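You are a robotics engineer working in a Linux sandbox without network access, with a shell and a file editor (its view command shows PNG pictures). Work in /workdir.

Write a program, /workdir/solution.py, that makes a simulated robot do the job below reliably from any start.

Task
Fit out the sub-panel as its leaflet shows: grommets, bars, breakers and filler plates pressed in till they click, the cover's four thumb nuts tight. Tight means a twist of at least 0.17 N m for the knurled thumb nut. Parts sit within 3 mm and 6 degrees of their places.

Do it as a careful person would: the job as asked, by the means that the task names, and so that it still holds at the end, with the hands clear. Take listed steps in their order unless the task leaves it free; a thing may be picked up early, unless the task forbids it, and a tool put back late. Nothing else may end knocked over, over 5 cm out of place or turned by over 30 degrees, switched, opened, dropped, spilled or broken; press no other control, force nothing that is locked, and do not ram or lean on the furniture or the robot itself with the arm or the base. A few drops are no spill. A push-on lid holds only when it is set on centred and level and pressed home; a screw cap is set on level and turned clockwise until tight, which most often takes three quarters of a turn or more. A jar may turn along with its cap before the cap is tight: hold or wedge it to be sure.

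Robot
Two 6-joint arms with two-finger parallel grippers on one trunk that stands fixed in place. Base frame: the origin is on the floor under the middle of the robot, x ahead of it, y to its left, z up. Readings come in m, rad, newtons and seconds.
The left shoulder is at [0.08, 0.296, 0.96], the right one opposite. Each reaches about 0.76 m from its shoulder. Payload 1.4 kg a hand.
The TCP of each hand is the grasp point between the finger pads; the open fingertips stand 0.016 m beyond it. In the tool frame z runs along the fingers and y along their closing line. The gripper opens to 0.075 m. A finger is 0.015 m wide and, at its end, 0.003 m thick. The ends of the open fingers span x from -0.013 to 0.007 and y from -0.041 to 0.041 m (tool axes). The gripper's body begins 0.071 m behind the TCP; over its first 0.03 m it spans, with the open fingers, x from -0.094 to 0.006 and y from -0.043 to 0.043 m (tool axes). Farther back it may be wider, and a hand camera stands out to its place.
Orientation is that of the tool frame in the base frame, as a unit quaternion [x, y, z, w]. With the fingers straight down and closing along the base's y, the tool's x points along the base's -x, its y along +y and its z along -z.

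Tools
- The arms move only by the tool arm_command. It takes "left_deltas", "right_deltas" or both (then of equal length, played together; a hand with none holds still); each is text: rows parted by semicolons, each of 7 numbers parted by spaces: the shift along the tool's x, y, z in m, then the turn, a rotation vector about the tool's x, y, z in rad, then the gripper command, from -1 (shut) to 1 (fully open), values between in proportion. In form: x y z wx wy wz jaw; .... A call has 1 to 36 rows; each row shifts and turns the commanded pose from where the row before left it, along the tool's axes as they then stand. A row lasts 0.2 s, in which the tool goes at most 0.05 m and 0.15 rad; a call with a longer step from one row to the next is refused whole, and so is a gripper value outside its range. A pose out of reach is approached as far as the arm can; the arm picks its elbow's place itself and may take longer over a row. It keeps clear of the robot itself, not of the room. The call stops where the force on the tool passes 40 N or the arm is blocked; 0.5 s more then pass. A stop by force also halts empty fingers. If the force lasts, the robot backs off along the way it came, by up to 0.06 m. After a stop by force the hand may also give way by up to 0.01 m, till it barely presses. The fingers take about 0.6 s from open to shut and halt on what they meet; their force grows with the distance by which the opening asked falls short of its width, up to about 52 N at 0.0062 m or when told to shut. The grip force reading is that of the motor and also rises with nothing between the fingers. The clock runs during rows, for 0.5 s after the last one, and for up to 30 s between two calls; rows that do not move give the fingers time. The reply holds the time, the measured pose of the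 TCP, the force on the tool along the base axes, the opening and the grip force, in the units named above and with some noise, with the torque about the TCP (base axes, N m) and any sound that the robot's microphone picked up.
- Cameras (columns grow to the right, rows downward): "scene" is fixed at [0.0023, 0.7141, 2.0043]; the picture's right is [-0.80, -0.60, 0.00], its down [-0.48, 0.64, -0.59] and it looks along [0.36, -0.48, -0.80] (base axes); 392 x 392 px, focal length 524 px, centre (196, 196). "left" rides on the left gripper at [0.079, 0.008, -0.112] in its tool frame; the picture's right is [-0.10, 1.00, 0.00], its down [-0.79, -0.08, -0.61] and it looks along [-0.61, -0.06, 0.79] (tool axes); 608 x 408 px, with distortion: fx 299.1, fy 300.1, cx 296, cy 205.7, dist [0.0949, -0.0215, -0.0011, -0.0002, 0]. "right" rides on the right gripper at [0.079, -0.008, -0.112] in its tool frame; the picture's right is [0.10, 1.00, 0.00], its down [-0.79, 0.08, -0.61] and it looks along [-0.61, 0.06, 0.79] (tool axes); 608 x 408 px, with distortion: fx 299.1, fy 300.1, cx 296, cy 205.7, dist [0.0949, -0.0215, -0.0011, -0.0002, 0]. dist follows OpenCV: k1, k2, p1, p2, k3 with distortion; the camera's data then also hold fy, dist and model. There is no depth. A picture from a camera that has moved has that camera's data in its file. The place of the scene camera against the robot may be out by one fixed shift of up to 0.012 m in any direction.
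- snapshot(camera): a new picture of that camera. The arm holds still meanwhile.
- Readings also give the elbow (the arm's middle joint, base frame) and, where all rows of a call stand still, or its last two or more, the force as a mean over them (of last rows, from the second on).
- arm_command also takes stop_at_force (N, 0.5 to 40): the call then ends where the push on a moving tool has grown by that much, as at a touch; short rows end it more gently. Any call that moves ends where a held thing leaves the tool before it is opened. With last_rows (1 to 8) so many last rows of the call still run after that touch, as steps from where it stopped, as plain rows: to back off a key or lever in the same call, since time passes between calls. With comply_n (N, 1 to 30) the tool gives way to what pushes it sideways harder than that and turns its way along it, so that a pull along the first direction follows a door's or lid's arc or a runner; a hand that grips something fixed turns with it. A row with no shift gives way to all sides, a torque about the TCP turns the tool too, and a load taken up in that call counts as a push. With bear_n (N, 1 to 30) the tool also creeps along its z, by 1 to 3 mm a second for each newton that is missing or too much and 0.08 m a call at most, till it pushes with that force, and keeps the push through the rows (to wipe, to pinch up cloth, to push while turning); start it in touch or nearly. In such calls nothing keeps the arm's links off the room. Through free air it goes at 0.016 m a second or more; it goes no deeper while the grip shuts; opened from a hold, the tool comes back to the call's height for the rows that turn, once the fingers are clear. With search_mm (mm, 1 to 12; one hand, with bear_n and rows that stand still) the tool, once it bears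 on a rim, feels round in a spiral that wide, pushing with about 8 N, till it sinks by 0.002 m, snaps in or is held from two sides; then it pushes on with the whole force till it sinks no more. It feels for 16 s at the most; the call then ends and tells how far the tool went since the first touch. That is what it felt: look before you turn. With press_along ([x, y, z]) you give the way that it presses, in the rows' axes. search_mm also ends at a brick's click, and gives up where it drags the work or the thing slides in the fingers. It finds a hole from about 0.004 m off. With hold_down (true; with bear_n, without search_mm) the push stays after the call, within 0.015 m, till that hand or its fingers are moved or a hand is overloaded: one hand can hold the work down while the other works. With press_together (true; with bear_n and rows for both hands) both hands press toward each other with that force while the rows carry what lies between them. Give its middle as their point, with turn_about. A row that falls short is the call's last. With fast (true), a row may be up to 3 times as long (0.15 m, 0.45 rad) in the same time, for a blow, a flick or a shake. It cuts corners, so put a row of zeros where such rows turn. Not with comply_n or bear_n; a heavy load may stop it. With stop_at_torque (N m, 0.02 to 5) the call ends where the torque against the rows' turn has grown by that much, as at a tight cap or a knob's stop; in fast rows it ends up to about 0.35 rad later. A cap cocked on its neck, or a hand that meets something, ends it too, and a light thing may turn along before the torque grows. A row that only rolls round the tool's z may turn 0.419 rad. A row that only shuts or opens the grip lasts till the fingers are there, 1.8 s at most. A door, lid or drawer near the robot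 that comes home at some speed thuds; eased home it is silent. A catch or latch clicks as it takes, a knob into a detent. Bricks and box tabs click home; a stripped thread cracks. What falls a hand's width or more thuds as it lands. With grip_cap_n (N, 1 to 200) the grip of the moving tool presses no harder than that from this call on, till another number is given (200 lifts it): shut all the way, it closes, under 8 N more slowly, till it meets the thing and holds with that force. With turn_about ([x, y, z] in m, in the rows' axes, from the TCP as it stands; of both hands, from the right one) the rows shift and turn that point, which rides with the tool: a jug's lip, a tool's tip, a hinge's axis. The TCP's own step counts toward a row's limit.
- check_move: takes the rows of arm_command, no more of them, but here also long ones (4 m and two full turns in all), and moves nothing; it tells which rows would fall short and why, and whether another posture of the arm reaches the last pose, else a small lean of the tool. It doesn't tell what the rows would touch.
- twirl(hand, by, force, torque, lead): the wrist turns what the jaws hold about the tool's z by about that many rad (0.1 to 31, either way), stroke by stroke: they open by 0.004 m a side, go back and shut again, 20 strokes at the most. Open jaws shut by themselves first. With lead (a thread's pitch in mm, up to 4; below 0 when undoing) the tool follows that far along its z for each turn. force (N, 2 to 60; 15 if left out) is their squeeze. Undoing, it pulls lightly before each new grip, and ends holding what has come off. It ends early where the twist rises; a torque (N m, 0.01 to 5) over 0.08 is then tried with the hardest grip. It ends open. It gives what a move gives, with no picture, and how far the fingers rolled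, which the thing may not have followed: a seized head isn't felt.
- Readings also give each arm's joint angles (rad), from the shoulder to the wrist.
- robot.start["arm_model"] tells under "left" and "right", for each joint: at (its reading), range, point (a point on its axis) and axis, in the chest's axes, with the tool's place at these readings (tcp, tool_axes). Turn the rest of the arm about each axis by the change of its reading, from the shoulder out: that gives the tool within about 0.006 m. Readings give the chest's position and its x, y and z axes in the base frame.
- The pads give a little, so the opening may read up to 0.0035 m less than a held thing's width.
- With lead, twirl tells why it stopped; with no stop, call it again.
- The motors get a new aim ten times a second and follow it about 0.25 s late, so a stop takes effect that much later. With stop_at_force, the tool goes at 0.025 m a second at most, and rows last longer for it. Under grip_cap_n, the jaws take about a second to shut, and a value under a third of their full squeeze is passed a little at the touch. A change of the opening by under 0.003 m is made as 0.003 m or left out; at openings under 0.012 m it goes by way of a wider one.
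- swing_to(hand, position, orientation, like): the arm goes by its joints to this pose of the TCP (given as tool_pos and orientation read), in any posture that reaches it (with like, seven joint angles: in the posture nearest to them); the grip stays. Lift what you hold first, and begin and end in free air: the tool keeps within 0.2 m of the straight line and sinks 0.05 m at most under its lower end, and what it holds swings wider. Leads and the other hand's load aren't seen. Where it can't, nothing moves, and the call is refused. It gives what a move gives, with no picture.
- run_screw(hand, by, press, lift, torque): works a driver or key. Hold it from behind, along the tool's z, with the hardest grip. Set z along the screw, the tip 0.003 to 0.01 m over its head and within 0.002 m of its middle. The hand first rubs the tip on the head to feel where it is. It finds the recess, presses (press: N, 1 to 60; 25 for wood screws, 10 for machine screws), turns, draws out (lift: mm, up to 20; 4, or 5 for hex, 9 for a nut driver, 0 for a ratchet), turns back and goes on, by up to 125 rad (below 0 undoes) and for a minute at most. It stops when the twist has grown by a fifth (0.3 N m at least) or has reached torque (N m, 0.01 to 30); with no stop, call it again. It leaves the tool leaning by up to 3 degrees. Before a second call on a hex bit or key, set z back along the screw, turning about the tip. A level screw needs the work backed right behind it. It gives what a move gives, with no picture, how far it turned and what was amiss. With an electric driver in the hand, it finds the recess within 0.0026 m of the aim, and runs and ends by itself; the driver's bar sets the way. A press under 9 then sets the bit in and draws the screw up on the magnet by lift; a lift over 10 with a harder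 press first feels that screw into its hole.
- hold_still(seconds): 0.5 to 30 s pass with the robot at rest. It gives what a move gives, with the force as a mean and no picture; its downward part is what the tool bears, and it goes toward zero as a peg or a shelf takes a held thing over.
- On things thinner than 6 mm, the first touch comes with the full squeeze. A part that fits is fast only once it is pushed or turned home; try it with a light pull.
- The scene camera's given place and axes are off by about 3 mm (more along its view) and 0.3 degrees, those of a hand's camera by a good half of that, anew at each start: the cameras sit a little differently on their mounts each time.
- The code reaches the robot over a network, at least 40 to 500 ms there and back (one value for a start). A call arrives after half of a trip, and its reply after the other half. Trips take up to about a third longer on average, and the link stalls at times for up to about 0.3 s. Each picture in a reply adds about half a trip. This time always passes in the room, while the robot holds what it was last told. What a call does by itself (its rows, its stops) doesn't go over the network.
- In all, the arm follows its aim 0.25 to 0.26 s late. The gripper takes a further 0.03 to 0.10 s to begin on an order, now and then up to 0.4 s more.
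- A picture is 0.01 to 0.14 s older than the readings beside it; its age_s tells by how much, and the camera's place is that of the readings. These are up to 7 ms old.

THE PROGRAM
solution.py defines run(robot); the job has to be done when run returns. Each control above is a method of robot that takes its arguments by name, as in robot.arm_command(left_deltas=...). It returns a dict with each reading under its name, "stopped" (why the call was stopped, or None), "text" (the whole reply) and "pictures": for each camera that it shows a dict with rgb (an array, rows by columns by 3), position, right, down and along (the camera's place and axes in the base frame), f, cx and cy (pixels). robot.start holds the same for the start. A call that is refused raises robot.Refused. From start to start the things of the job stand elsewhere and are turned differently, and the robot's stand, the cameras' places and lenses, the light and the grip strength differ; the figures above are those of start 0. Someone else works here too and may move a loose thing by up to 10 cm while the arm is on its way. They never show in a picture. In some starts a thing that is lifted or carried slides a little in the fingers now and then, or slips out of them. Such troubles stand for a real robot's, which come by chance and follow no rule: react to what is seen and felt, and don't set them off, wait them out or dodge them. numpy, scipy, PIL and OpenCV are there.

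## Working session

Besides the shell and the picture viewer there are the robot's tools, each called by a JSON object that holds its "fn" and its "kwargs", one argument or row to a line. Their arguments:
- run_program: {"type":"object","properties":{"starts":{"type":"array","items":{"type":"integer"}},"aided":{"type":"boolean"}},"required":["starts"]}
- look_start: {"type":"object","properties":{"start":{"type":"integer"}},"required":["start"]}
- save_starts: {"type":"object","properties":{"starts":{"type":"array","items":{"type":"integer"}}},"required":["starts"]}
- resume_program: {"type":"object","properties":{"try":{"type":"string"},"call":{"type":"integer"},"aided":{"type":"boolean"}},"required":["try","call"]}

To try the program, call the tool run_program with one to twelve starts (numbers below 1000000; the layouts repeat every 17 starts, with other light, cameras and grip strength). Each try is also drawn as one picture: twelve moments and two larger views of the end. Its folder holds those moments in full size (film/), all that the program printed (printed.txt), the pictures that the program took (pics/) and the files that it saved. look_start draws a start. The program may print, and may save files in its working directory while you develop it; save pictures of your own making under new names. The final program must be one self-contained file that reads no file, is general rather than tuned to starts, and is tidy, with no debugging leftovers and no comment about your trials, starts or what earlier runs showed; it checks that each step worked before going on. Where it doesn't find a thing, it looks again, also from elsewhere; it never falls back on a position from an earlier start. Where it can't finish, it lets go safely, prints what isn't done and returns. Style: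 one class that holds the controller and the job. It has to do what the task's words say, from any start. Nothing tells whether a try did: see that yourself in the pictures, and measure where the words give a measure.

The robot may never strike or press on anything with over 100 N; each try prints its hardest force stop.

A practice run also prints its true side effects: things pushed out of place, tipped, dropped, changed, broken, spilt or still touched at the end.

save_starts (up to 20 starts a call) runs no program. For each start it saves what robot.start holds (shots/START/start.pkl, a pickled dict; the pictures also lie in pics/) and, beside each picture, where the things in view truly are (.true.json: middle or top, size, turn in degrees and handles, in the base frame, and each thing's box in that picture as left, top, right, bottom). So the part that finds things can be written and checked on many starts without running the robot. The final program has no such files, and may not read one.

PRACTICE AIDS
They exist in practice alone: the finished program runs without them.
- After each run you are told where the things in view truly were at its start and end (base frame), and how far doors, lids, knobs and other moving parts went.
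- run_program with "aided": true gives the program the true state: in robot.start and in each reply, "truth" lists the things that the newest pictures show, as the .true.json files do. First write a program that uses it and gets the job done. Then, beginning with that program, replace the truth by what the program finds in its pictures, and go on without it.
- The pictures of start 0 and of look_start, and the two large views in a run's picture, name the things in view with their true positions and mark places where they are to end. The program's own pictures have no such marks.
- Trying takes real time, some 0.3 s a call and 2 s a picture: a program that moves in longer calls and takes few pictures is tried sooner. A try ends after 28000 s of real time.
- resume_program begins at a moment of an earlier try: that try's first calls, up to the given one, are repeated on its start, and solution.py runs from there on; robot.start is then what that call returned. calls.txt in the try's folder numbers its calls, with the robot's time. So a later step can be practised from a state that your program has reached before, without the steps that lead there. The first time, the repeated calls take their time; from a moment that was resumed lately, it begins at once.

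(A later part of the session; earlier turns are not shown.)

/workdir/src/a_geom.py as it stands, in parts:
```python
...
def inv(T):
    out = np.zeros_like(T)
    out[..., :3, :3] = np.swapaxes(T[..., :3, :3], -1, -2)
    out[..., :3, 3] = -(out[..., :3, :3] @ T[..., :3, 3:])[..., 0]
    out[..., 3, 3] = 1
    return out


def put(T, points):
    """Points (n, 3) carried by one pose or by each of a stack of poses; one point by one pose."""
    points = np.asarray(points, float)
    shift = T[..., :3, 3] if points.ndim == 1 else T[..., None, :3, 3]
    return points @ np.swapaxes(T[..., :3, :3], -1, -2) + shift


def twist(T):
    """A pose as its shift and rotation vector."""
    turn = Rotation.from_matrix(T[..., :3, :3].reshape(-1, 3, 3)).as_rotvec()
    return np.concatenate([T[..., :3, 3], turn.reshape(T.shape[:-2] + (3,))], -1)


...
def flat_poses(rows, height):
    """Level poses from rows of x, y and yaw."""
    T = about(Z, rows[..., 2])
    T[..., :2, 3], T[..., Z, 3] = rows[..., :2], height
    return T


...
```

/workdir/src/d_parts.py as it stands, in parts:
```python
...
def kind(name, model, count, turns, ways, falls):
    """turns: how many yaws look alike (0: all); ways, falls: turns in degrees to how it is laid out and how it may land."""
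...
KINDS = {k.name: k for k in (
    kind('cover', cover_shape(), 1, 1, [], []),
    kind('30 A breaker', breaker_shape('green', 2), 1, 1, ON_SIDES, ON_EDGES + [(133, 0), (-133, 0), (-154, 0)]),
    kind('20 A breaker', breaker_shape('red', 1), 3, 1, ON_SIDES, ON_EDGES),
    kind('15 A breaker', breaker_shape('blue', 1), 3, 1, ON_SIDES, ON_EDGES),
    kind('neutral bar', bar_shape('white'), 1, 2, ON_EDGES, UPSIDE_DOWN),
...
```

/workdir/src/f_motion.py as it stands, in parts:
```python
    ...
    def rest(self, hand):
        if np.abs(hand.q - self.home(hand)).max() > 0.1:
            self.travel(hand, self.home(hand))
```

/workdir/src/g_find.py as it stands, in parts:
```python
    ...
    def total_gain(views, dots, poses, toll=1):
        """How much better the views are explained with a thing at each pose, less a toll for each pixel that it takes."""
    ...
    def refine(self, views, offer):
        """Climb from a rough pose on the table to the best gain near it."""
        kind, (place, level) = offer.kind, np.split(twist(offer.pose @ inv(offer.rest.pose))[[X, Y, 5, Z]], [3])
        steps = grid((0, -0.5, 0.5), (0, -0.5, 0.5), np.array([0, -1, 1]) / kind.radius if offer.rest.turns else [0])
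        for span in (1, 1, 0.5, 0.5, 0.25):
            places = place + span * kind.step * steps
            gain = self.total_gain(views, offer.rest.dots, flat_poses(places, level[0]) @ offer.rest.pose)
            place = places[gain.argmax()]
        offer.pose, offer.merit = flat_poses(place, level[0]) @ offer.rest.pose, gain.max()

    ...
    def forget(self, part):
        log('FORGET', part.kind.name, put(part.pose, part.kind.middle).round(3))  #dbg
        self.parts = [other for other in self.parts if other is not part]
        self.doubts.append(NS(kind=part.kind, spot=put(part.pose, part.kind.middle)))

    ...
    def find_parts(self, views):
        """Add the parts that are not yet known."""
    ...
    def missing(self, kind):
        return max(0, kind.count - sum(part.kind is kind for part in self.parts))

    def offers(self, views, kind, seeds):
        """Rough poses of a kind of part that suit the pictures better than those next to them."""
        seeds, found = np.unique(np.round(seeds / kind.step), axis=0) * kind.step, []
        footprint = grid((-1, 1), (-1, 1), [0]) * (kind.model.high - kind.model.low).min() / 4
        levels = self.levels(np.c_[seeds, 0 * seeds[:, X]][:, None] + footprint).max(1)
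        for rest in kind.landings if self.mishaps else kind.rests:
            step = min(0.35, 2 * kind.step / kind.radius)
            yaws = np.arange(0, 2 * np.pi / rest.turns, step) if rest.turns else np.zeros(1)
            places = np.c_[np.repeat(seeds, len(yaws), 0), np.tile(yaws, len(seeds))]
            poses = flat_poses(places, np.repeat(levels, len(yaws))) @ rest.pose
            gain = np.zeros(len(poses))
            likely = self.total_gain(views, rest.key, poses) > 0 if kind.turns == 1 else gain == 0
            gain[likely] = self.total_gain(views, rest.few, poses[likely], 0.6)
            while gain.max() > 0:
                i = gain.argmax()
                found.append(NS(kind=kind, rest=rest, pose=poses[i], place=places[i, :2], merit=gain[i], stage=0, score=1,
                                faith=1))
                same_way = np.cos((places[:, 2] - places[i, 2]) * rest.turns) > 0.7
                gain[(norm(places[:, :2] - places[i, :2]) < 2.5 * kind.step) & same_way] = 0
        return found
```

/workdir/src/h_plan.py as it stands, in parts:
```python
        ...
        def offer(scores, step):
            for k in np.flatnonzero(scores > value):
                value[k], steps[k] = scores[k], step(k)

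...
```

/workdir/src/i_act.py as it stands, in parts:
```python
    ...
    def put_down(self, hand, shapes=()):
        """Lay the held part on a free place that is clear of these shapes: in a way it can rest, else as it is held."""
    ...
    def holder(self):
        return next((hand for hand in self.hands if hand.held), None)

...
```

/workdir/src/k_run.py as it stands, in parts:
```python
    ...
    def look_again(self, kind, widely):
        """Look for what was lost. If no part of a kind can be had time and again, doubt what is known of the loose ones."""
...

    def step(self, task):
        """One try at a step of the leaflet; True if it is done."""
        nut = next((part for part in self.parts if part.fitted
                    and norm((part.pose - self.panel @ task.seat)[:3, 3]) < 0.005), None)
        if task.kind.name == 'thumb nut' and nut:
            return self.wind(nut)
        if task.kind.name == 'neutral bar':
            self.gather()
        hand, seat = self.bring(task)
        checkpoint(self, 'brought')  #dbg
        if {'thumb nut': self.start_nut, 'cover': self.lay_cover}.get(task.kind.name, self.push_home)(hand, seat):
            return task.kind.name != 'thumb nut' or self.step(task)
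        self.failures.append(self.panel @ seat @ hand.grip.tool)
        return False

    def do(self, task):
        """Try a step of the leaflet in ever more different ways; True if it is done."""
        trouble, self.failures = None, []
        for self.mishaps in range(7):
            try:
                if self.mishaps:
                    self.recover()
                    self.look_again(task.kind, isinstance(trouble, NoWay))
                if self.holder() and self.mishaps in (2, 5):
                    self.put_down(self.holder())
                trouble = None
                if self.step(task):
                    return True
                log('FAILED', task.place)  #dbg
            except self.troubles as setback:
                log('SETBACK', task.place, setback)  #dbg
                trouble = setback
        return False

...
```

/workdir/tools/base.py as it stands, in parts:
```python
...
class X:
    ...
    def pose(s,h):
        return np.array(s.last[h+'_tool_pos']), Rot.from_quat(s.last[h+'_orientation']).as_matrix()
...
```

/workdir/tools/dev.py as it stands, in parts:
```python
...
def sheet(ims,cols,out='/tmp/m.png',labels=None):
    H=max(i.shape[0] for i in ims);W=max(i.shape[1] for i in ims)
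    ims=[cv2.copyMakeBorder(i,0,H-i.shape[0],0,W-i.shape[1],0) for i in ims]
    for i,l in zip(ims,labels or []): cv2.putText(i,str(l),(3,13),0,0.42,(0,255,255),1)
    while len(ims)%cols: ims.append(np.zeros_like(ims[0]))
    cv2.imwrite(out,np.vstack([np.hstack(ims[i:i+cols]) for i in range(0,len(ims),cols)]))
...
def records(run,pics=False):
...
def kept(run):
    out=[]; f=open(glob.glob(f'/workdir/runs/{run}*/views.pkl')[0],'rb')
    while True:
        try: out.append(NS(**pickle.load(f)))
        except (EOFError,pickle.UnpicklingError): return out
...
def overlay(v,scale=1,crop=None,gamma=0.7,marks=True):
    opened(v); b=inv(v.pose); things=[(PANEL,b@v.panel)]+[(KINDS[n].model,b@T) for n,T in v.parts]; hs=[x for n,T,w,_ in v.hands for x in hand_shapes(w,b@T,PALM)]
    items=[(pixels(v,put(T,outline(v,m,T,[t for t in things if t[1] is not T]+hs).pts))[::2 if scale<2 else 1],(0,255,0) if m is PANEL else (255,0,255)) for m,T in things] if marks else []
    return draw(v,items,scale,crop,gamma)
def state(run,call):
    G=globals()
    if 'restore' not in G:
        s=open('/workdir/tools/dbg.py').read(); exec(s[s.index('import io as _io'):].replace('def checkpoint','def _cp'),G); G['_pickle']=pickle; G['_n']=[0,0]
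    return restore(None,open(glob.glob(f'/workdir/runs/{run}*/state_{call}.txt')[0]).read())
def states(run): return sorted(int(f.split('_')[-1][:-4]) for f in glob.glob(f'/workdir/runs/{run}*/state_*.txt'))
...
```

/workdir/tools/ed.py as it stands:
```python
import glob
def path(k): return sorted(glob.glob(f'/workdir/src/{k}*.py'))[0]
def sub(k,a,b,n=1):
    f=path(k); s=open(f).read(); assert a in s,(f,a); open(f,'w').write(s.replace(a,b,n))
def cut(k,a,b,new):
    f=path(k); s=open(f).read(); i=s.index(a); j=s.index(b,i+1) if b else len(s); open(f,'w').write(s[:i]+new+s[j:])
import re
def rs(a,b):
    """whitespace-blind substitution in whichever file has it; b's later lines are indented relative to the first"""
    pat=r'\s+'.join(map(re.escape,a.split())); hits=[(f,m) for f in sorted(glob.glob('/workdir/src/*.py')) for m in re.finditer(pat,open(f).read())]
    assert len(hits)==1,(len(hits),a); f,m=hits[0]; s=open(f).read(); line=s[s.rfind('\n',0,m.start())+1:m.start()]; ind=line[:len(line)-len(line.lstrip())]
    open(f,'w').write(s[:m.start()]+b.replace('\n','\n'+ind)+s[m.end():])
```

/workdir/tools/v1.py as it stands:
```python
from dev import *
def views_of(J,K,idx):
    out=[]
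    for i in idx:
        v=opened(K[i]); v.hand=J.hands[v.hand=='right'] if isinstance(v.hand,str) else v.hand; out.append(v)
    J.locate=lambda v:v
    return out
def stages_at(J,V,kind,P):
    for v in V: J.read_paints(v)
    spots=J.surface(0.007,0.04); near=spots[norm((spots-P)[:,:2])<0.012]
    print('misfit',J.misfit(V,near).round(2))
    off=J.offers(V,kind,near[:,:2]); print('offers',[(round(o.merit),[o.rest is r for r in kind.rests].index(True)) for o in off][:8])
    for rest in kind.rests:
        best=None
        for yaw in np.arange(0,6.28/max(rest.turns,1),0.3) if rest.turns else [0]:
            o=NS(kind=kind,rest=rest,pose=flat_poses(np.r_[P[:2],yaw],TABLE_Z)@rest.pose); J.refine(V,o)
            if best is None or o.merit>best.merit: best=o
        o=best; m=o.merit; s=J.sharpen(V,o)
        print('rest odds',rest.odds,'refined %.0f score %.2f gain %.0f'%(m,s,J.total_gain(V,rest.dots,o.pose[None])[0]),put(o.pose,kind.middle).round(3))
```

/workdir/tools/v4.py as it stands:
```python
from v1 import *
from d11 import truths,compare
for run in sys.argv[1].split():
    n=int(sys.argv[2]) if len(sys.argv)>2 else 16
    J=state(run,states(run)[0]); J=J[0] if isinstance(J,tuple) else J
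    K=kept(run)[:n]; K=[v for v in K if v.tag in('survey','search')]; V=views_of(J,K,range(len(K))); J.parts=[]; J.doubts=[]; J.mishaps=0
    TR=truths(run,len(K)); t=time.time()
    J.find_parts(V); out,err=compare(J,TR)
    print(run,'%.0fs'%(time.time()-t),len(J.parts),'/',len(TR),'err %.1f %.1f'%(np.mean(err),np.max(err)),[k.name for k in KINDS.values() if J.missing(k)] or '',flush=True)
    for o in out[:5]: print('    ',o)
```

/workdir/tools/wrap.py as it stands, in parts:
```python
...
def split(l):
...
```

```bash
cd /workdir; cp -r src src_bak_048; tools/rs 048 2>&1 | cut -c1-200; grep -h "SETBACK\|FAILED\|CRASH" runs/048_start*/log.txt | sed 's/^\[[0-9 ]*\] //' | sort | uniq -c | sort -rn | head -20; grep -c "SETBACK\|FAILED" runs/048_start*/log.txt; grep -h "mem " runs/048_start*/log.txt
```

```text
048_start100 3:True/3 5:True/2 [1486 3174] mem 367 cpu 320.715630412
048_start102 [1780 3525] mem 359 cpu 186.586887085
048_start103 8:True/2 [1915 3677] mem 330 cpu 164.497830036
048_start107 5:True/4 13:True/2 [1721 3722] mem 403 cpu 260.14787571
048_start108 12:True/2 [1575 3166] mem 339 cpu 195.593087976
048_start109 6:True/2 [1600 3345] mem 355 cpu 257.615501114
048_start110 6:True/2 [1459 3205] mem 342 cpu 151.332291073
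048_start111 2:True/2 12:True/3 16:True/2 [1994 4012] mem 397 cpu 280.334900424
      2 SETBACK the white seat no neutral bar within reach
      1 SETBACK the studs stopped in row 5 (right hand): the held thing left the tool; the commanded pose is now the measured one
      1 SETBACK the studs row 27 (row 27: the arm can't take that pose from this posture; short by 0.013 m and 0.052 rad)
      1 SETBACK stud 4 stopped in row 6 (left hand): the held thing left the tool; the commanded pose is now the measured one
      1 SETBACK stud 1 stopped in row 6 (left hand): the held thing left the tool; the commanded pose is now the measured one
      1 SETBACK slots 1 and 2 the other hand missed the part
      1 SETBACK slots 1 and 2 the fingers missed the part
      1 SETBACK slots 1 and 2 stopped in row 26 (right hand): the held thing left the tool; the commanded pose is now the measured one
      1 SETBACK slots 1 and 2 no 30 A breaker within reach
      1 SETBACK slot 6 the breaker is held end for end
      1 SETBACK slot 3 the hand has met something
      1 SETBACK slot 3 the fingers missed the part
      1 SETBACK hole 3 stopped in row 30 (left hand): the held thing left the tool; the commanded pose is now the measured one
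      1 FAILED the studs
runs/048_start100/log.txt:3
runs/048_start102/log.txt:0
runs/048_start103/log.txt:1
runs/048_start107/log.txt:4
runs/048_start108/log.txt:1
runs/048_start109/log.txt:1
runs/048_start110/log.txt:1
runs/048_start111/log.txt:4
[1486 3174] mem 367 cpu 320.715630412
[1780 3525] mem 359 cpu 186.586887085
[1915 3677] mem 330 cpu 164.497830036
[1721 3722] mem 403 cpu 260.14787571
[1575 3166] mem 339 cpu 195.593087976
[1600 3345] mem 355 cpu 257.615501114
[1459 3205] mem 342 cpu 151.332291073
[1994 4012] mem 397 cpu 280.334900424
```

```bash
cd /workdir/runs; f(){ grep -v "travel\|settle\| view \|CHECKPOINT\|identify\| local \| down \|reply" $1/log.txt | grep -B$3 -A$4 "$2" | cut -c1-150; }; echo == 100; grep "SEARCH\|found.*bar\|SETBACK\|FORGET\|hunted" 048_start100/log.txt | cut -c1-150 | head -20; echo == 108; grep -B6 -A3 "SETBACK" 048_start108/log.txt | cut -c1-170; echo == 110; grep -B12 -A3 "SETBACK" 048_start110/log.txt | cut -c1-150
```

```text
== 100
[24 41] SEARCH 6 None ['cover', '30 A breaker', '20 A breaker', '15 A breaker', 'neutral bar', 'ground bar', 'filler plate', 'grommet', 'thumb nut']
[38 87] found ground bar [0.411 0.488 0.748] 0.60 5377
[38 87] SEARCH 4 None ['20 A breaker', 'neutral bar']
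[47 145] SEARCH 4 None ['neutral bar']
[160 377] FORGET grommet [0.57  0.177 0.751]
[160 377] SEARCH 2 [0.56960811 0.17739911 0.7506    ] ['neutral bar', 'grommet']
[165 390] hunted grommet [0.572 0.177 0.749] [-0.04 -0.02  1.  ] 0.69 46
[217 504] SEARCH 8 None ['neutral bar']
[239 567] SETBACK the white seat no neutral bar within reach
[239 567] SEARCH 8 None ['neutral bar']
[261 651] SEARCH 8 None ['neutral bar']
[281 726] SETBACK the white seat no neutral bar within reach
[281 726] SEARCH 12 None ['neutral bar', 'ground bar', 'filler plate']
[311 827] found ground bar [0.41  0.489 0.748] 0.78 11717
[311 827] found neutral bar [0.307 0.283 0.751] 0.58 3241
[397 1021] FORGET 30 A breaker [0.418 0.368 0.776]
[397 1021] SETBACK slots 1 and 2 the fingers missed the part
[397 1021] SEARCH 3 [array([0.41769416, 0.36751044, 0.7761898 ])] ['30 A breaker']
[403 1033] hunted 30 A breaker [0.38  0.423 0.775] [ 0.01 -0.01  1.  ] 0.53 252
[409 1059] hunted 30 A breaker [0.38  0.422 0.776] [0.01 0.   1.  ] 0.60 338
== 108
[763 1540]    closed 13.8 of 13.5 59.9
[765 1542]    view 95 held
[765 1542]    held 0.78 376 [-1.4  0.3  0.9 -0.7  7.  -2.4]
[765 1542] stand right depth 1 value 0.49
[765 1542]    travel right way 7 room 0 knots 13 ends [ 8. 16.]
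[766 1544]    reply: stopped in row 5 (right hand): the held thing left the tool; the comma  
[766 1544] SETBACK the studs stopped in row 5 (right hand): the held thing left the tool; the commanded pose is now the measured one
[767 1545]    regain [-1. -0.  2. -0.  2. -1.] None
[768 1546]    regain [ -4. -16.  -6.   1.  -5.  -2.] None
[768 1546] FORGET cover [ 0.371 -0.362  0.892]
== 110
[335 717]    reply:  snap 
[335 717]    thrust 20 [-0.2 -1.3 -0.8] [-0.3 -0.1  0.1] True
[337 720] RESULT 5 30 A breaker slots 1 and 2 True tries 1 cpu 8
[337 720] CHECKPOINT 337 task 6
[337 720] pick 20 A breaker left depth 1 value 0.30 then stand ease 1.00 [0.41  0.462 0.778]
[337 720]    travel left way 0 room 0 knots 1 ends [16. 16.]
[339 728]    view 50 inspect
[339 728]    recheck 20 A breaker 0.63 190/858 [ 0.4 -0.1 -0.4] [0. 0. 2.]
[339 728]    recheck 20 A breaker 0.73 80/858 [ 2.5  1.8 -0.1] [ 0. -0. -4.]
[339 728]    recheck 20 A breaker 0.67 253/858 [3.1 0.5 0.1] [ 0. -0. -8.]
[339 728]    identify 20 A breaker [    0. -1335. -1509. -2040.]
[340 730]    settle 0.3/0 [-0.2  0.2  0.4]
[342 734] SETBACK slot 3 the hand has met something
[342 734] pick 20 A breaker left depth 1 value 0.30 then stand ease 1.00 [0.414 0.462 0.778]
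[342 734]    travel left way 1 room 0 knots 3 ends [12. 16.]
[344 741]    view 51 inspect
```

```bash
cd /workdir/runs; echo == 111; awk '/task 12/,/RESULT 12/' 048_start111/log.txt | grep -v "travel\|settle\| view \|CHECKPOINT\|identify\| local \| down \|reply" | cut -c1-150 | head -90
```

```text
== 111
[917 1809] pick cover right depth 0 value 0.94 then seat ease 0.97 [ 0.537 -0.387  0.751]
[920 1819]    recheck cover 0.50 523/1584 [ 0.8  0.4 -0.8] [ 1. -1. -0.]
[927 1828]    closed 13.6 of 13.5 58.0
[929 1829]    held 0.51 411 [-0.1 -0.8  0.3 -0.3 24.3  1.6]
[929 1829]    held 0.52 412 [ 1.1 -0.8 -0.2 -0.2 25.4  1.4]
[929 1829]    held 0.52 412 [ 1.1 -0.8 -0.2 -0.  26.3  1.2]
[929 1829] seat right depth 0 value 0.97
[932 1838]    held 0.61 404 [ -0.4   0.   -0.6  -0.1 105.2  -2.9]
[937 1844]    held 0.61 409 [-0.  -0.  -0.  -0.3  1.4  0.2]
[956 1870]    wiggled [ 2.5  0.9 22.5]
[956 1870]    nudged [0. 0.] [ 0.9 -2.5] [ 0.13  0.7  -0.7 ] 22.5
[958 1871]    held 0.63 389 [ 0.1 -0.   0.3 -0.7 38.2  7.4]
[967 1890]    wiggled [ 2.8 -1.3 21.7]
[967 1890]    nudged [0. 1.] [-1.3 -1.8] [ 0.13  0.7  -0.7 ] 21.7
[969 1891]    held 0.63 386 [ 0.1 -0.   0.3 -0.4 38.9 -0.6]
[979 1911]    wiggled [ 4.   0.2 21.3]
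[979 1911]    nudged [0.5 1.5] [ 0.7 -2.5] [ 0.13  0.7  -0.7 ] 21.3
[981 1913]    held 0.62 385 [ 0.1 -0.   0.3 -0.  43.4 -3.4]
[990 1933]    wiggled [ 0.1  1.4 21.3]
[990 1933]    nudged [ 0.  -0.5] [ 1.4 -0.6] [ 0.13  0.7  -0.7 ] 21.3
[992 1934]    held 0.64 371 [ 0.  -0.   0.2  2.3 26.2 -0.6]
[1001 1949] SETBACK the studs row 27 (row 27: the arm can't take that pose from this posture; short by 0.013 m and 0.052 rad)
[1002 1950]    regain [ -6. -67.  19.   6.  35.  12.] None
[1002 1950] stand right depth 1 value 0.47
[1010 1966]    recheck cover 0.54 432/1584 [-1.4 -0.9 -0.7] [-1. -2.  1.]
[1010 1966] pick cover right depth 0 value 0.77 then seat ease 0.97 [ 0.402 -0.451  0.75 ]
[1012 1968]    recheck cover 0.50 483/1584 [-1.3  0.3  0.3] [ 0. -1. -0.]
[1016 1974]    closed 13.6 of 13.5 58.7
[1018 1976]    held 0.49 420 [-0.3 -0.7 -0.5  0.4 12.5 -1.4]
[1018 1976]    held 0.49 420 [-1.7 -0.8  0.   0.  13.1 -1.2]
[1018 1976]    held 0.52 417 [-8.5 -0.8  3.1 -0.1 13.  -1.4]
[1018 1976] seat right depth 0 value 0.97
[1021 1984]    held 0.59 434 [-0.4 -0.1 -0.8  2.7 41.   0.5]
[1031 1992]    held 0.59 435 [-0.  -0.  -0.1 -1.3 20.   0.4]
[1049 2015]    wiggled [-1.8 -2.4 21.7]
[1049 2015]    nudged [0. 0.] [-2.4  1.8] [ 0.13  0.74 -0.66] 21.7
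[1051 2017]    held 0.60 414 [-0.   0.1 -0.  -7.6 20.7 -0. ]
[1061 2036]    wiggled [ 3.8 -3.3 23.4]
[1061 2036]    nudged [ 0. -1.] [-3.3 -4.8] [ 0.13  0.74 -0.66] 23.4
[1063 2037]    held 0.62 395 [-0.1 -0.  -0.2  0.7 40.1  1. ]
[1072 2057]    wiggled [ 2.7  1.2 22.6]
[1072 2057]    nudged [0.5 1.5] [ 1.7 -1.2] [ 0.13  0.74 -0.66] 22.6
[1074 2058]    held 0.65 393 [-0.  -0.  -0.1  0.5 38.   0.1]
[1084 2078]    wiggled [ 3.2 -2.1 22.6]
[1088 2090]    wiggled [ 0.3 -0.4 22. ]
[1088 2090]    nudged [-0.5 -2. ] [-0.9 -2.3] [ 0.13  0.74 -0.66] 22.0
[1090 2091]    held 0.66 362 [-0.   0.  -0.  -0.4 34.5 -0.5]
[1101 2116]    wiggled [ 3.1 -2.5 23.4]
[1101 2116]    nudged [0.5 2. ] [-2.  -1.1] [ 0.13  0.74 -0.66] 23.4
[1103 2118]    held 0.65 387 [-0.  -0.1 -0.2 -0.3 34.3  0.1]
[1115 2144]    wiggled [ 0.3  3.1 21. ]
[1115 2144]    nudged [0.  1.5] [3.1 1.2] [ 0.13  0.74 -0.66] 21.0
[1117 2146]    held 0.65 390 [ 0.  -0.1  0.1  5.3 21.1 -0.1]
[1126 2166]    wiggled [-0.5  2.5 21. ]
[1126 2166]    nudged [0.5 3. ] [3.  3.5] [ 0.13  0.74 -0.66] 21.0
[1128 2167]    held 0.65 393 [-0.  -0.  -0.   7.9 10.4  1.6]
[1137 2187]    wiggled [-0.8 -0.4 20. ]
[1137 2187]    nudged [ 0. -3.] [-0.4 -2.2] [ 0.13  0.74 -0.66] 20.0
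[1139 2188]    held 0.66 363 [ 0.   0.1  0.1 -4.  17.2 -1. ]
[1144 2201]    wiggled [ 0.9  0.5 21.3]
[1144 2201]    nudged [0.  0.5] [ 0.5 -0.4] [ 0.13  0.74 -0.66] 21.3
[1144 2201] FAILED the studs
[1152 2219]    recheck cover 0.37 458/1584 [-0.7  0.7  4.5] [-0.  1. 25.]
[1152 2219] pick cover right depth 0 value 0.69 then seat ease 0.90 [ 0.398 -0.369  0.756]
[1154 2223]    recheck cover 0.25 574/1584 [ 0.5 -0.   1.2] [-0.  1.  5.]
[1154 2223] FORGET cover [ 0.398 -0.369  0.756]
[1154 2223] SEARCH 2 [ 0.39838093 -0.36902391  0.75554147] ['cover']
[1158 2230] hunted cover [ 0.378 -0.347  0.759] [0.05 0.   1.  ] 0.71 649
[1158 2230] pick cover right depth 0 value 0.74 then seat ease 0.88 [ 0.378 -0.347  0.759]
[1160 2246]    recheck cover 0.55 571/1584 [-0.6 -0.7  0.4] [ 0. -0.  2.]
[1166 2254]    closed 13.6 of 13.5 58.4
[1168 2255]    held 0.56 408 [-0.4 -0.9 -1.3  2.8  3.7 -7.2]
[1168 2255] seat right depth 0 value 0.87
[1172 2267]    held 0.68 410 [-0.  -0.1 -0.1  0.2  5.4  1.9]
[1182 2277]    held 0.65 407 [ 0.   0.   0.  -1.2  4.2  1.2]
[1204 2312]    wiggled [-1.3 -0.2  1.9]
[1204 2312]    nudged [0. 0.] [-0.2  1.3] [ 0.13  0.96 -0.26] 1.9
[1207 2315]    recheck cover 0.68 396/1584 [0.8 1.9 1.4] [ 3. -3. -3.]
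[1207 2315] RESULT 12 cover the studs True tries 3 cpu 30
```

```bash
cd /workdir; grep -n " view " runs/048_start111/log.txt | awk -F'[][ ]+' '$2>=917 && $2<=1207' | awk '{printf "%s %s %s; ", $1,$4,$5}'; echo; tools/r <<'EOF'
R=records('048_start111')
pan=None
for i,(name,k,r) in enumerate(R):
    for t in r.get('truth',[]):
        if 'panel' in t['name'] and 'cover' not in t['name'] and pan is None: pan=t; print(t)
    if name=='snapshot' and 917<=i<=1210:
        for t in r.get('truth',[]):
            if t['name']=='panel cover': print(i,t['centre'],t.get('yaw'),t.get('tilt'))
EOF
```

```text
788:[920 124 inspect; 795:[929 125 held; 802:[932 126 hover; 805:[937 127 hover; 812:[958 128 hover; 818:[969 129 hover; 824:[981 130 hover; 830:[992 131 hover; 840:[1010 132 stood; 844:[1012 133 inspect; 851:[1018 134 held; 858:[1021 135 hover; 862:[1031 136 hover; 869:[1051 137 hover; 875:[1063 138 hover; 881:[1074 139 hover; 889:[1090 140 hover; 895:[1103 141 hover; 901:[1117 142 hover; 907:[1128 143 hover; 913:[1139 144 hover; 922:[1152 145 stood; 926:[1154 146 inspect; 931:[1156 147 search; 933:[1158 148 search; 938:[1160 149 inspect; 945:[1168 150 held; 950:[1172 151 hover; 954:[1182 152 hover; 961:[1207 153 laid; 
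920 [0.501, -0.384, 0.751] 179.0 0
929 [0.489, -0.381, 0.756] 179.0 2
932 [0.514, -0.064, 0.871] -90.0 6
937 [0.521, -0.064, 0.86] -90.0 1
958 [0.521, -0.066, 0.863] -89.0 1
969 [0.519, -0.063, 0.861] -90.0 1
981 [0.525, -0.063, 0.855] -90.0 1
992 [0.522, -0.064, 0.855] -91.0 1
1010 [0.37, -0.457, 0.751] -165.0 0
1012 [0.37, -0.457, 0.751] -165.0 0
1018 [0.354, -0.45, 0.763] -165.0 3
1021 [0.518, -0.059, 0.872] -90.0 2
1031 [0.522, -0.06, 0.856] -91.0 1
1051 [0.515, -0.057, 0.856] -90.0 1
1063 [0.513, -0.063, 0.862] -90.0 2
1074 [0.522, -0.059, 0.863] -90.0 2
1090 [0.519, -0.058, 0.858] -89.0 2
1103 [0.526, -0.052, 0.864] -90.0 3
1117 [0.524, -0.055, 0.856] -90.0 1
1128 [0.524, -0.055, 0.856] -90.0 1
1139 [0.521, -0.058, 0.856] -90.0 1
1152 [0.377, -0.346, 0.759] 135.0 3
1154 [0.377, -0.346, 0.759] 135.0 3
1156 [0.377, -0.346, 0.759] 135.0 3
1158 [0.377, -0.346, 0.759] 135.0 3
1160 [0.377, -0.346, 0.759] 135.0 3
1168 [0.363, -0.344, 0.769] 136.0 6
1172 [0.522, -0.045, 0.867] -92.0 3
1182 [0.519, -0.032, 0.857] -91.0 1
1207 [0.521, -0.028, 0.835] -90.0 0
1210 [0.521, -0.028, 0.835] -90.0 0
```

```bash
cd /workdir; grep -h "found cover" runs/04[2-8]_start*/log.txt | awk '{print $(NF-1)}' | sort | tr '\n' ' '; echo; grep "cover" runs/048_start111/log.txt | head -8 | cut -c1-130; sed -n '/^def cover_shape/,/^def /p' src/d_parts.py; tools/r <<'EOF'
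K=kept('048_start111')
ims=[overlay(K[i],1,None,0.8,True) for i in (124,125,127,133,134,149)]
sheet(ims,3,labels=(124,125,127,133,134,149))
EOF
```

```text
0.43 0.49 0.51 0.51 0.52 0.53 0.54 0.54 0.54 0.54 0.54 0.55 0.55 0.55 0.56 0.56 0.56 0.56 0.56 0.56 0.56 0.57 0.57 0.57 0.57 0.58 0.58 0.58 0.58 0.59 0.59 0.59 0.60 0.60 0.61 0.61 0.61 0.61 0.61 0.61 0.61 0.61 0.61 0.62 0.62 0.62 0.62 0.62 0.62 0.62 0.62 0.62 0.62 0.63 0.63 0.63 0.63 0.63 0.63 0.63 0.63 0.63 0.63 0.63 0.64 0.64 0.64 0.64 0.64 0.64 0.65 0.65 0.65 0.65 0.65 0.66 0.66 0.66 0.66 0.67 0.67 0.67 0.68 0.69 
[24 40] SEARCH 6 None ['cover', '30 A breaker', '20 A breaker', '15 A breaker', 'neutral bar', 'ground bar', 'filler plate', 'grom
[39 95] SEARCH 4 None ['cover']
[48 149] SEARCH 4 None ['cover']
[57 174]    identify cover [     0. -65582.]
[57 174] found cover [ 0.537 -0.387  0.751] 0.43 123950
[917 1809] pick cover right depth 0 value 0.94 then seat ease 0.97 [ 0.537 -0.387  0.751]
[920 1819]    recheck cover 0.50 523/1584 [ 0.8  0.4 -0.8] [ 1. -1. -0.]
[920 1819]    identify cover [     0. -18338.]
def cover_shape():
    sheet, print_ = (0, 1.5), (1.5, 1.6)
    solids = [box('steel', x, y, sheet, step=5) for x, y in ((330, (-105, -6.6)), (330, (42.8, 105)),
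                                                             ((-165, -132.1), (-6.6, 42.8)), ((132.1, 165), (-6.6, 42.8)))]
    solids += [box('black', 68.3, (-36.6, -23.1), (1.5, 22), top=1.8), box('yellow', 150.1, (66.4, 82.4), print_, step=4),
               box('white', 200.7, (-90.3, -54.2), print_, step=4)]
    return shape(solids + [rod('wood', at, 8.9, print_, sides=12) for at in STUDS])


def lit(dots, pose):
```

View /tmp/m.png

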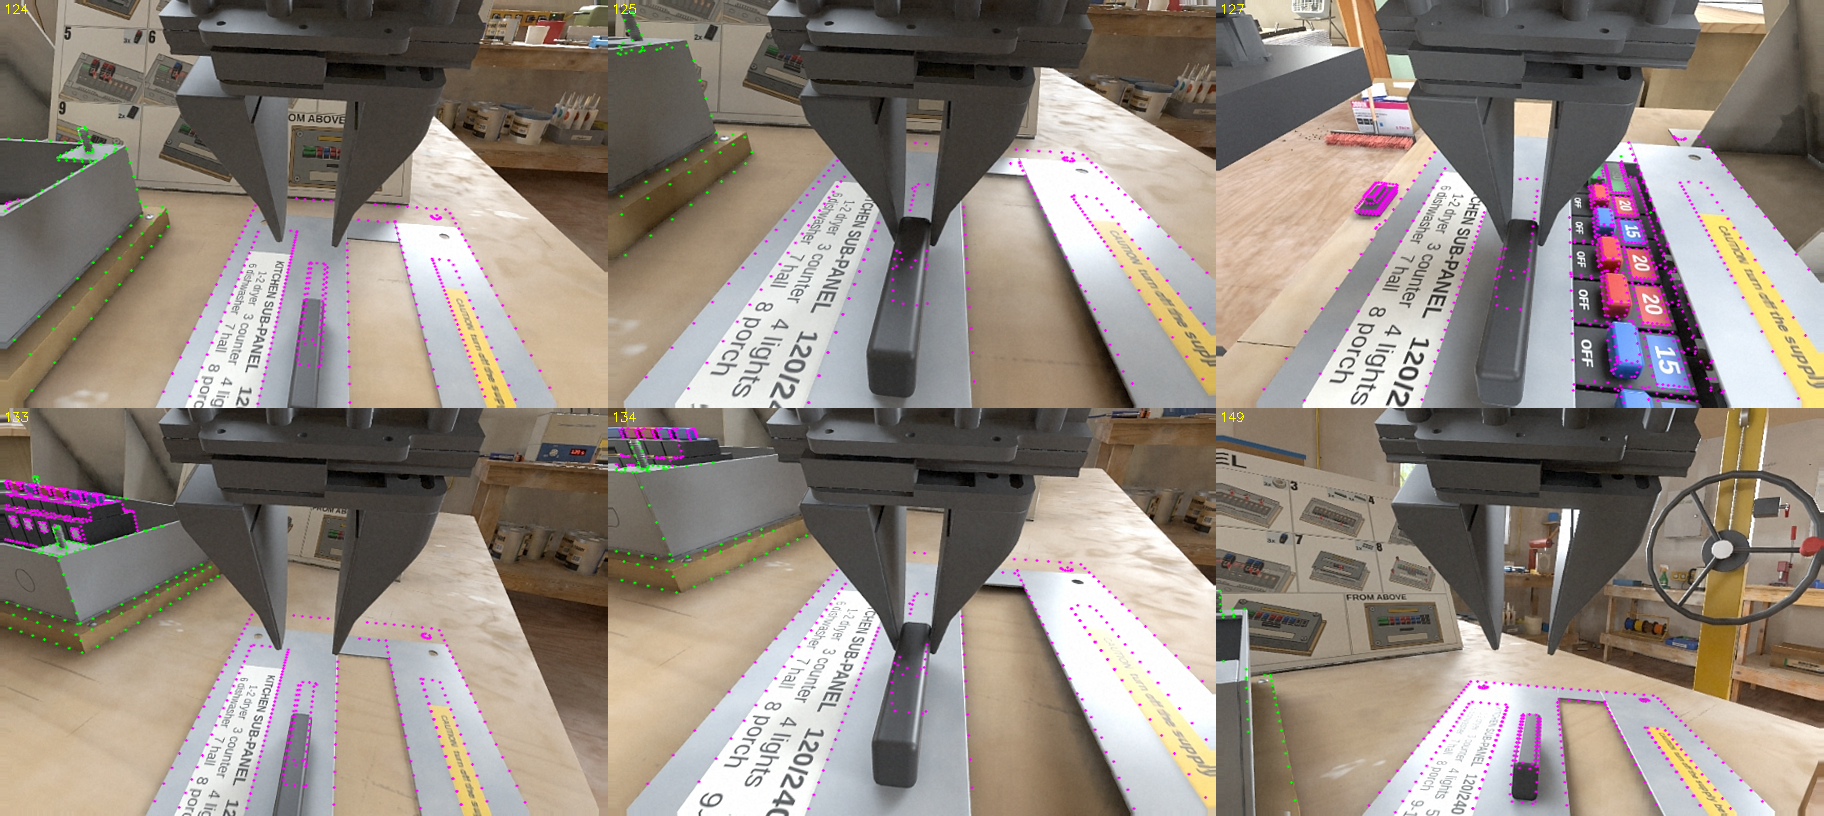

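```bash
cd /workdir/tools; sed -n '/^def kind(/,/^FAMILIES/p' ../src/d_parts.py; sed -n '/^def edge_gains/,/^def stray/p' ../src/b_vision.py; cat > v8.py <<'EOF'
from v1 import *
run,name,n=sys.argv[1].split(',')
J=state(run,states(run)[0]); J=J[0] if isinstance(J,tuple) else J
K=kept(run)[:int(n)]; V=views_of(J,K,range(len(K))); J.parts=[p for p in J.parts if p.kind.name!=name]; J.doubts=[]; J.mishaps=0
s0=J.sharpen; c=[0]
def sharpen(views,o):
    m0=put(o.pose,o.kind.middle); s=s0(views,o); m=put(o.pose,o.kind.middle); c[0]+=1
    if c[0]<14: print(o.kind.name,m0.round(3),m.round(3),'yaw %.0f'%np.degrees(twist(o.pose@inv(o.rest.pose))[5]),'merit %.0f faith %.2f score %.2f'%(o.merit,o.faith,s),getattr(o,'scores',np.zeros(1)).round(2))
    return s
J.sharpen=sharpen
J.find_parts(V); print(c,J.missing(KINDS[name]))
if int(n)==16: sheet([overlay(v,1,None,0.8,False) for v in V[5:]],4)
EOF
TO=570 ./par v8.py "048_start111,cover,16" "048_start111,cover,24"
```

```text
def kind(name, model, count, turns, ways, falls):
    """turns: how many yaws look alike (0: all); ways, falls: turns in degrees to how it is laid out and how it may land."""
    corners = np.vstack([s.pts for s in model.solids])
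    middle = (model.low + model.high) / 2
    radius = norm((corners - middle)[:, :2]).max()
    dots, few = speckles(model, 60 + 5000 * radius), speckles(model, 1600 * radius)
    poses = [frame(turn=np.radians([*turn, 0])) @ frame(-middle) for turn in [(0, 0)] + ways + falls]
    rests = [NS(pose=lifted(T, -put(T, corners)[:, Z].min()), dots=lit(dots, T), few=lit(few, T),
                key=lit(dots[np.isin(dots[:, 6], COLOURS)][::4], T), odds=1 if i <= len(ways) else 0.85,
                turns=turns if i <= len(ways) or T[Z, Z] < -0.99 else 1)
             for i, T in enumerate(poses)]
    return NS(name=name, model=model, count=count, turns=turns, rests=rests[:1 + len(ways)], landings=rests, middle=middle,
              radius=radius, few=few, skin=shell(model.solids, radius / 7), step=max(0.007, radius / 10))


ON_SIDES, ON_EDGES, UPSIDE_DOWN = [(0, 90), (0, -90)], [(90, 0), (-90, 0)], [(180, 0)]
KINDS = {k.name: k for k in (
    kind('cover', cover_shape(), 1, 1, [], []),
    kind('30 A breaker', breaker_shape('green', 2), 1, 1, ON_SIDES, ON_EDGES + [(133, 0), (-133, 0), (-154, 0)]),
    kind('20 A breaker', breaker_shape('red', 1), 3, 1, ON_SIDES, ON_EDGES),
    kind('15 A breaker', breaker_shape('blue', 1), 3, 1, ON_SIDES, ON_EDGES),
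    kind('neutral bar', bar_shape('white'), 1, 2, ON_EDGES, UPSIDE_DOWN),
    kind('ground bar', bar_shape('green'), 1, 2, ON_EDGES, UPSIDE_DOWN),
    kind('filler plate', filler_shape(), 2, 2, [], UPSIDE_DOWN + [(0, 90), (0, 125)]),
    kind('grommet', grommet_shape(), 3, 0, [], UPSIDE_DOWN + [(90, 0)]),
    kind('thumb nut', nut_shape(), 4, 0, [], UPSIDE_DOWN + [(90, 0)]))}
FAMILIES = [[kind for name, kind in KINDS.items() if name.endswith(ends)]
def edge_gains(view, marks, poses, blur):
    """For each pose in the camera's frame: how much of the expected edges the picture shows there."""
    soft = cv2.GaussianBlur(view.log, (0, 0), blur) @ OPPONENT.T.astype(np.float32)
    use = np.arange(len(marks.idx))[::len(marks.idx) // 200 + 1]
    size, uv = norm(marks.step[use]), pixels(view, put(poses, marks.pts[use]))
    step = sample(soft, uv + blur * marks.normal[use]) - sample(soft, uv - blur * marks.normal[use])
    agree = np.where(size > 0.45, (step * marks.step[use]).sum(-1) / (size + 1e-9), np.abs(step[..., 0]))
    return np.sqrt((agree * sample(view.valid.astype(np.float32), uv)).clip(0, 0.25)).sum(-1) / max(len(use), 1)


def stray_edges(view, things):
cover [ 0.535 -0.389  0.751] [ 0.535 -0.387  0.751] yaw 178 merit 212226 faith 1.00 score 0.40 [0.44 0.4  0.22 0.41]
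[1] 1
cover [ 0.535 -0.386  0.751] [ 0.531 -0.387  0.751] yaw 179 merit 407531 faith 1.00 score 0.45 [0.5  0.44 0.44 0.29]
[1] 0
```

View /tmp/m.png

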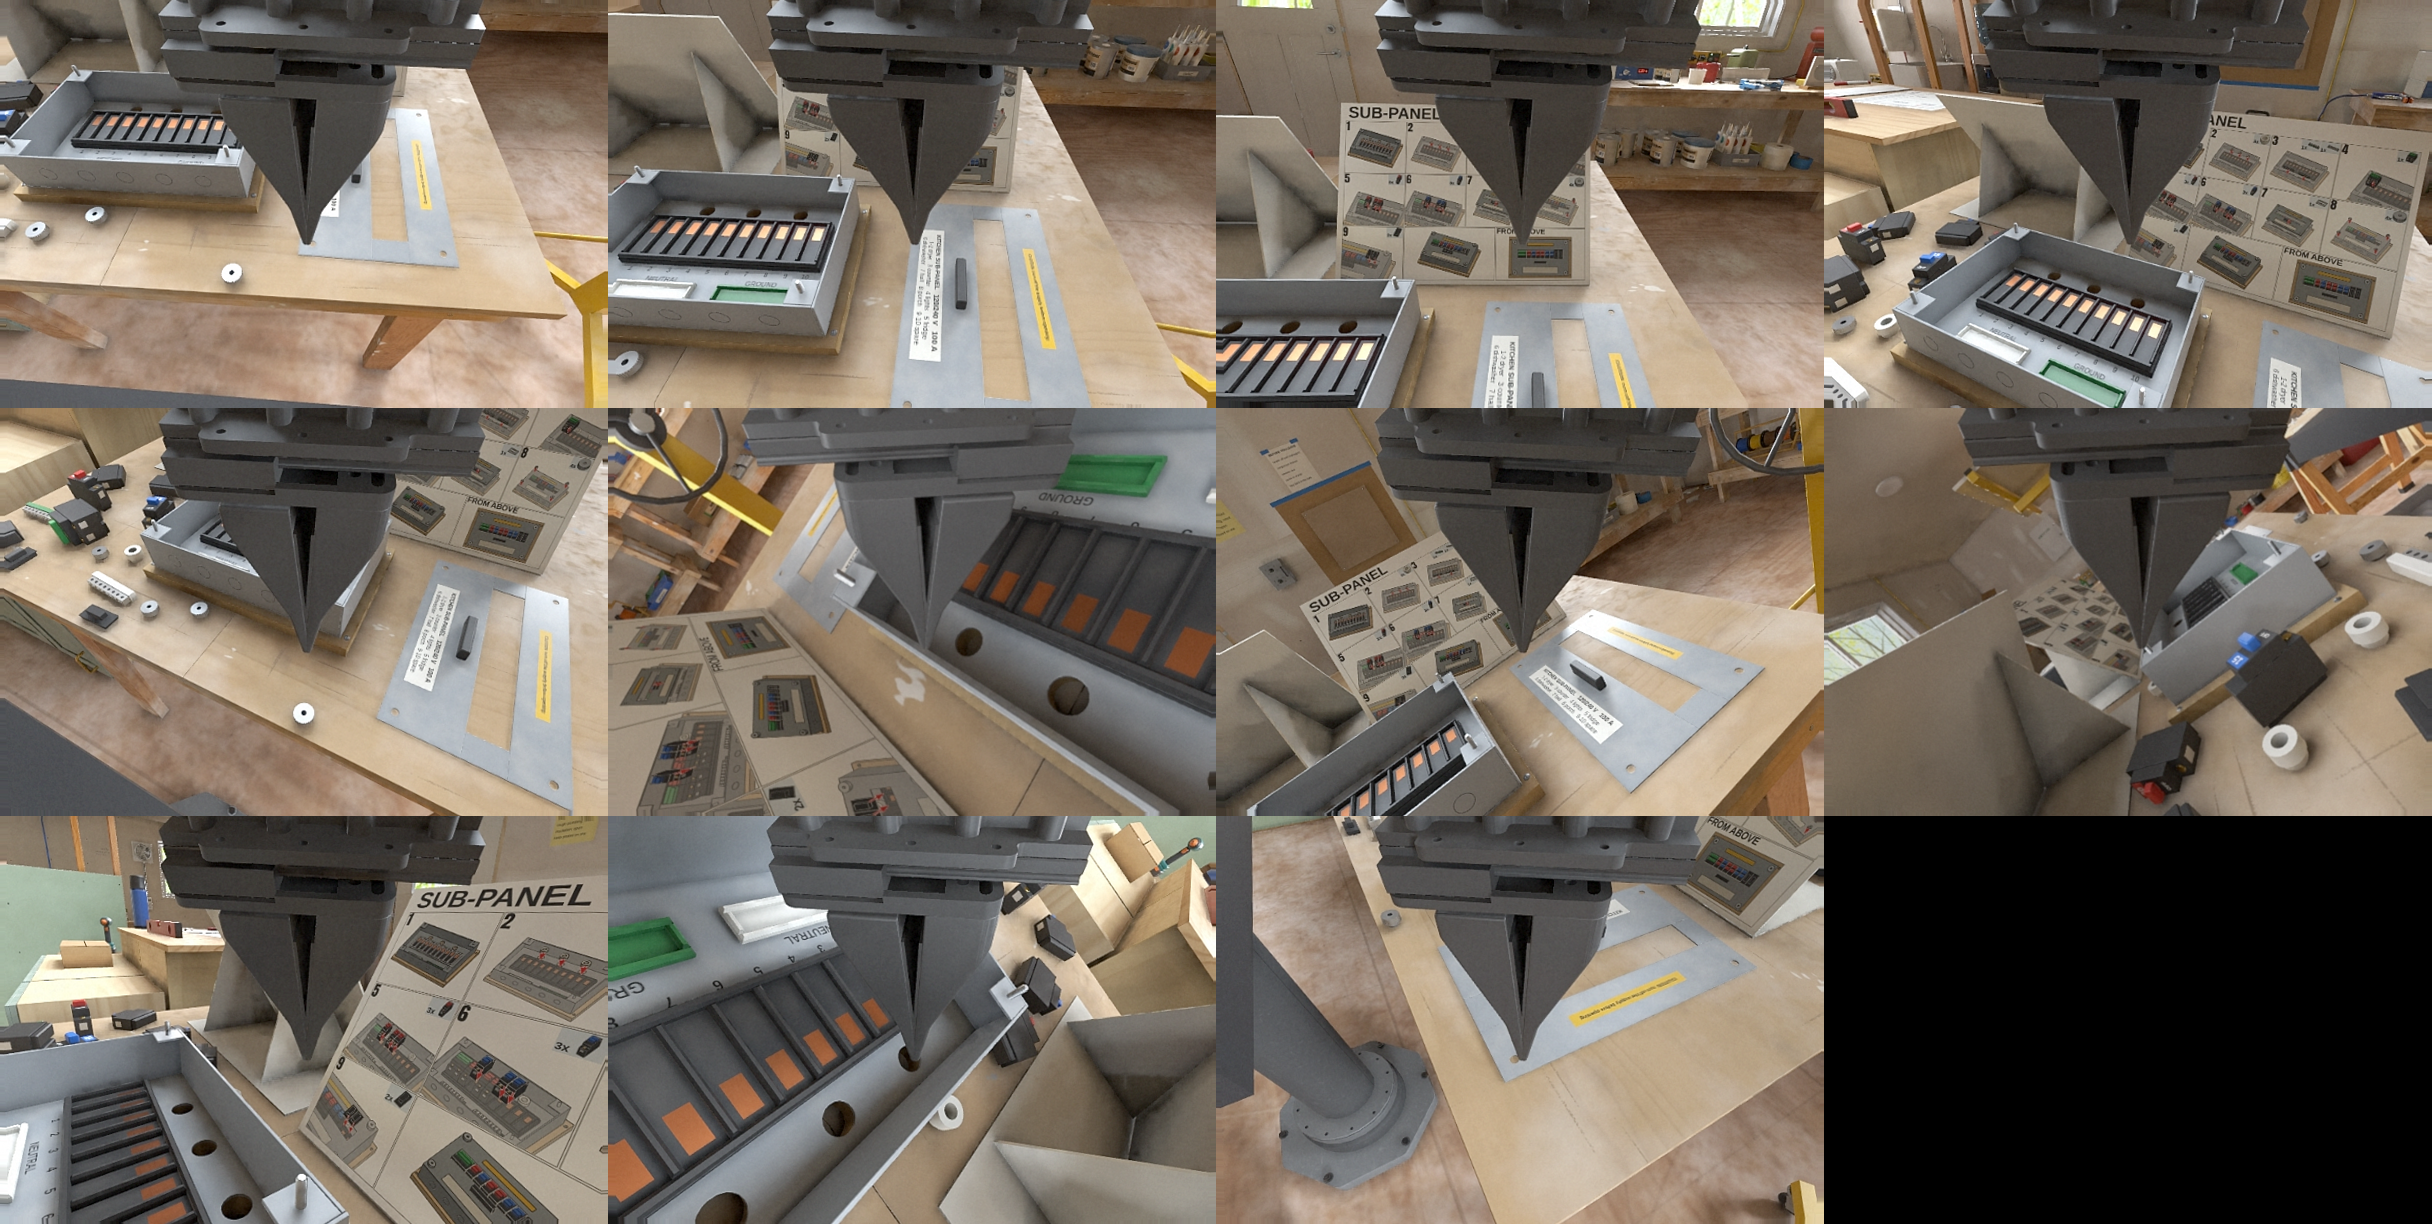

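```bash
cd /workdir/tools; cat > /tmp/e.py <<'EOF'
from ed import *
rs("""for span in (1, 1, 0.5, 0.5, 0.25):
            places = place + span * kind.step * steps
            gain = self.total_gain(views, offer.rest.dots, flat_poses(places, level[0]) @ offer.rest.pose)
            place = places[gain.argmax()]""","""for span in (1, 0.5, 0.25):
    for _ in range(int(6 * span)):
        places = place + span * kind.step * steps
        gain = self.total_gain(views, offer.rest.dots, flat_poses(places, level[0]) @ offer.rest.pose)
        place = places[gain.argmax()]
        if not gain.argmax():
            break""")
rs("likely = self.total_gain(views, rest.key, poses) > 0 if kind.turns == 1 else gain == 0","likely = self.total_gain(views, rest.key, poses) > 0 if kind.name.endswith('breaker') else gain == 0")
rs("""if self.holder() and self.mishaps in (2, 5):
                    self.put_down(self.holder())""","""if self.holder() and self.mishaps in (2, 5):
    self.start_afresh(self.holder())""")
sub('k','''    def step(self, task):''','''    def start_afresh(self, hand):
        """Lay the held part down. If it would not go into its seat, its pose may have been misjudged: find it anew."""
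        part = hand.held
        self.put_down(hand)
        if self.failures:
            self.forget(part)
            self.look_again(part.kind, False)

    def step(self, task):''')
EOF
PYTHONPATH=. python3 /tmp/e.py; TO=570 ./par v4.py "048_start111 048_start100 048_start102 048_start103 047_start100 047_start101 047_start102 047_start103 044_start49 044_start50 044_start64" "048_start107 048_start108 048_start109 048_start110 047_start99 047_start104 047_start105 047_start106 044_start74 044_start76 044_start82"
```

```text
048_start111 14s 19 / 18 err 1.0 2.4 
048_start100 80s 18 / 17 err 1.1 1.9 ['neutral bar']
     MISS neutral bar [0.305, 0.282, 0.751] t0 -> none
048_start102 24s 19 / 16 err 1.2 3.1 
048_start103 25s 19 / 18 err 0.8 2.0 
047_start100 58s 19 / 17 err 0.8 2.0 
047_start101 22s 19 / 19 err 1.0 2.1 
047_start102 23s 19 / 16 err 1.1 2.2 
047_start103 21s 19 / 18 err 0.9 2.0 
044_start49 34s 19 / 17 err 1.0 1.7 
044_start50 22s 19 / 19 err 0.9 1.8 
044_start64 31s 19 / 17 err 1.0 2.0 
048_start107 16s 19 / 19 err 1.0 2.0 
048_start108 25s 19 / 19 err 0.7 1.0 
048_start109 33s 19 / 16 err 1.0 2.2 
048_start110 29s 19 / 19 err 0.7 1.6 
047_start99 54s 19 / 18 err 0.8 1.7 
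047_start104 35s 19 / 16 err 0.8 1.5 
047_start105 20s 19 / 18 err 1.0 2.6 
047_start106 28s 19 / 16 err 0.7 1.3 
044_start74 42s 19 / 18 err 0.7 1.8 
044_start76 17s 19 / 17 err 0.7 1.3 
044_start82 29s 19 / 18 err 1.1 3.0 
```

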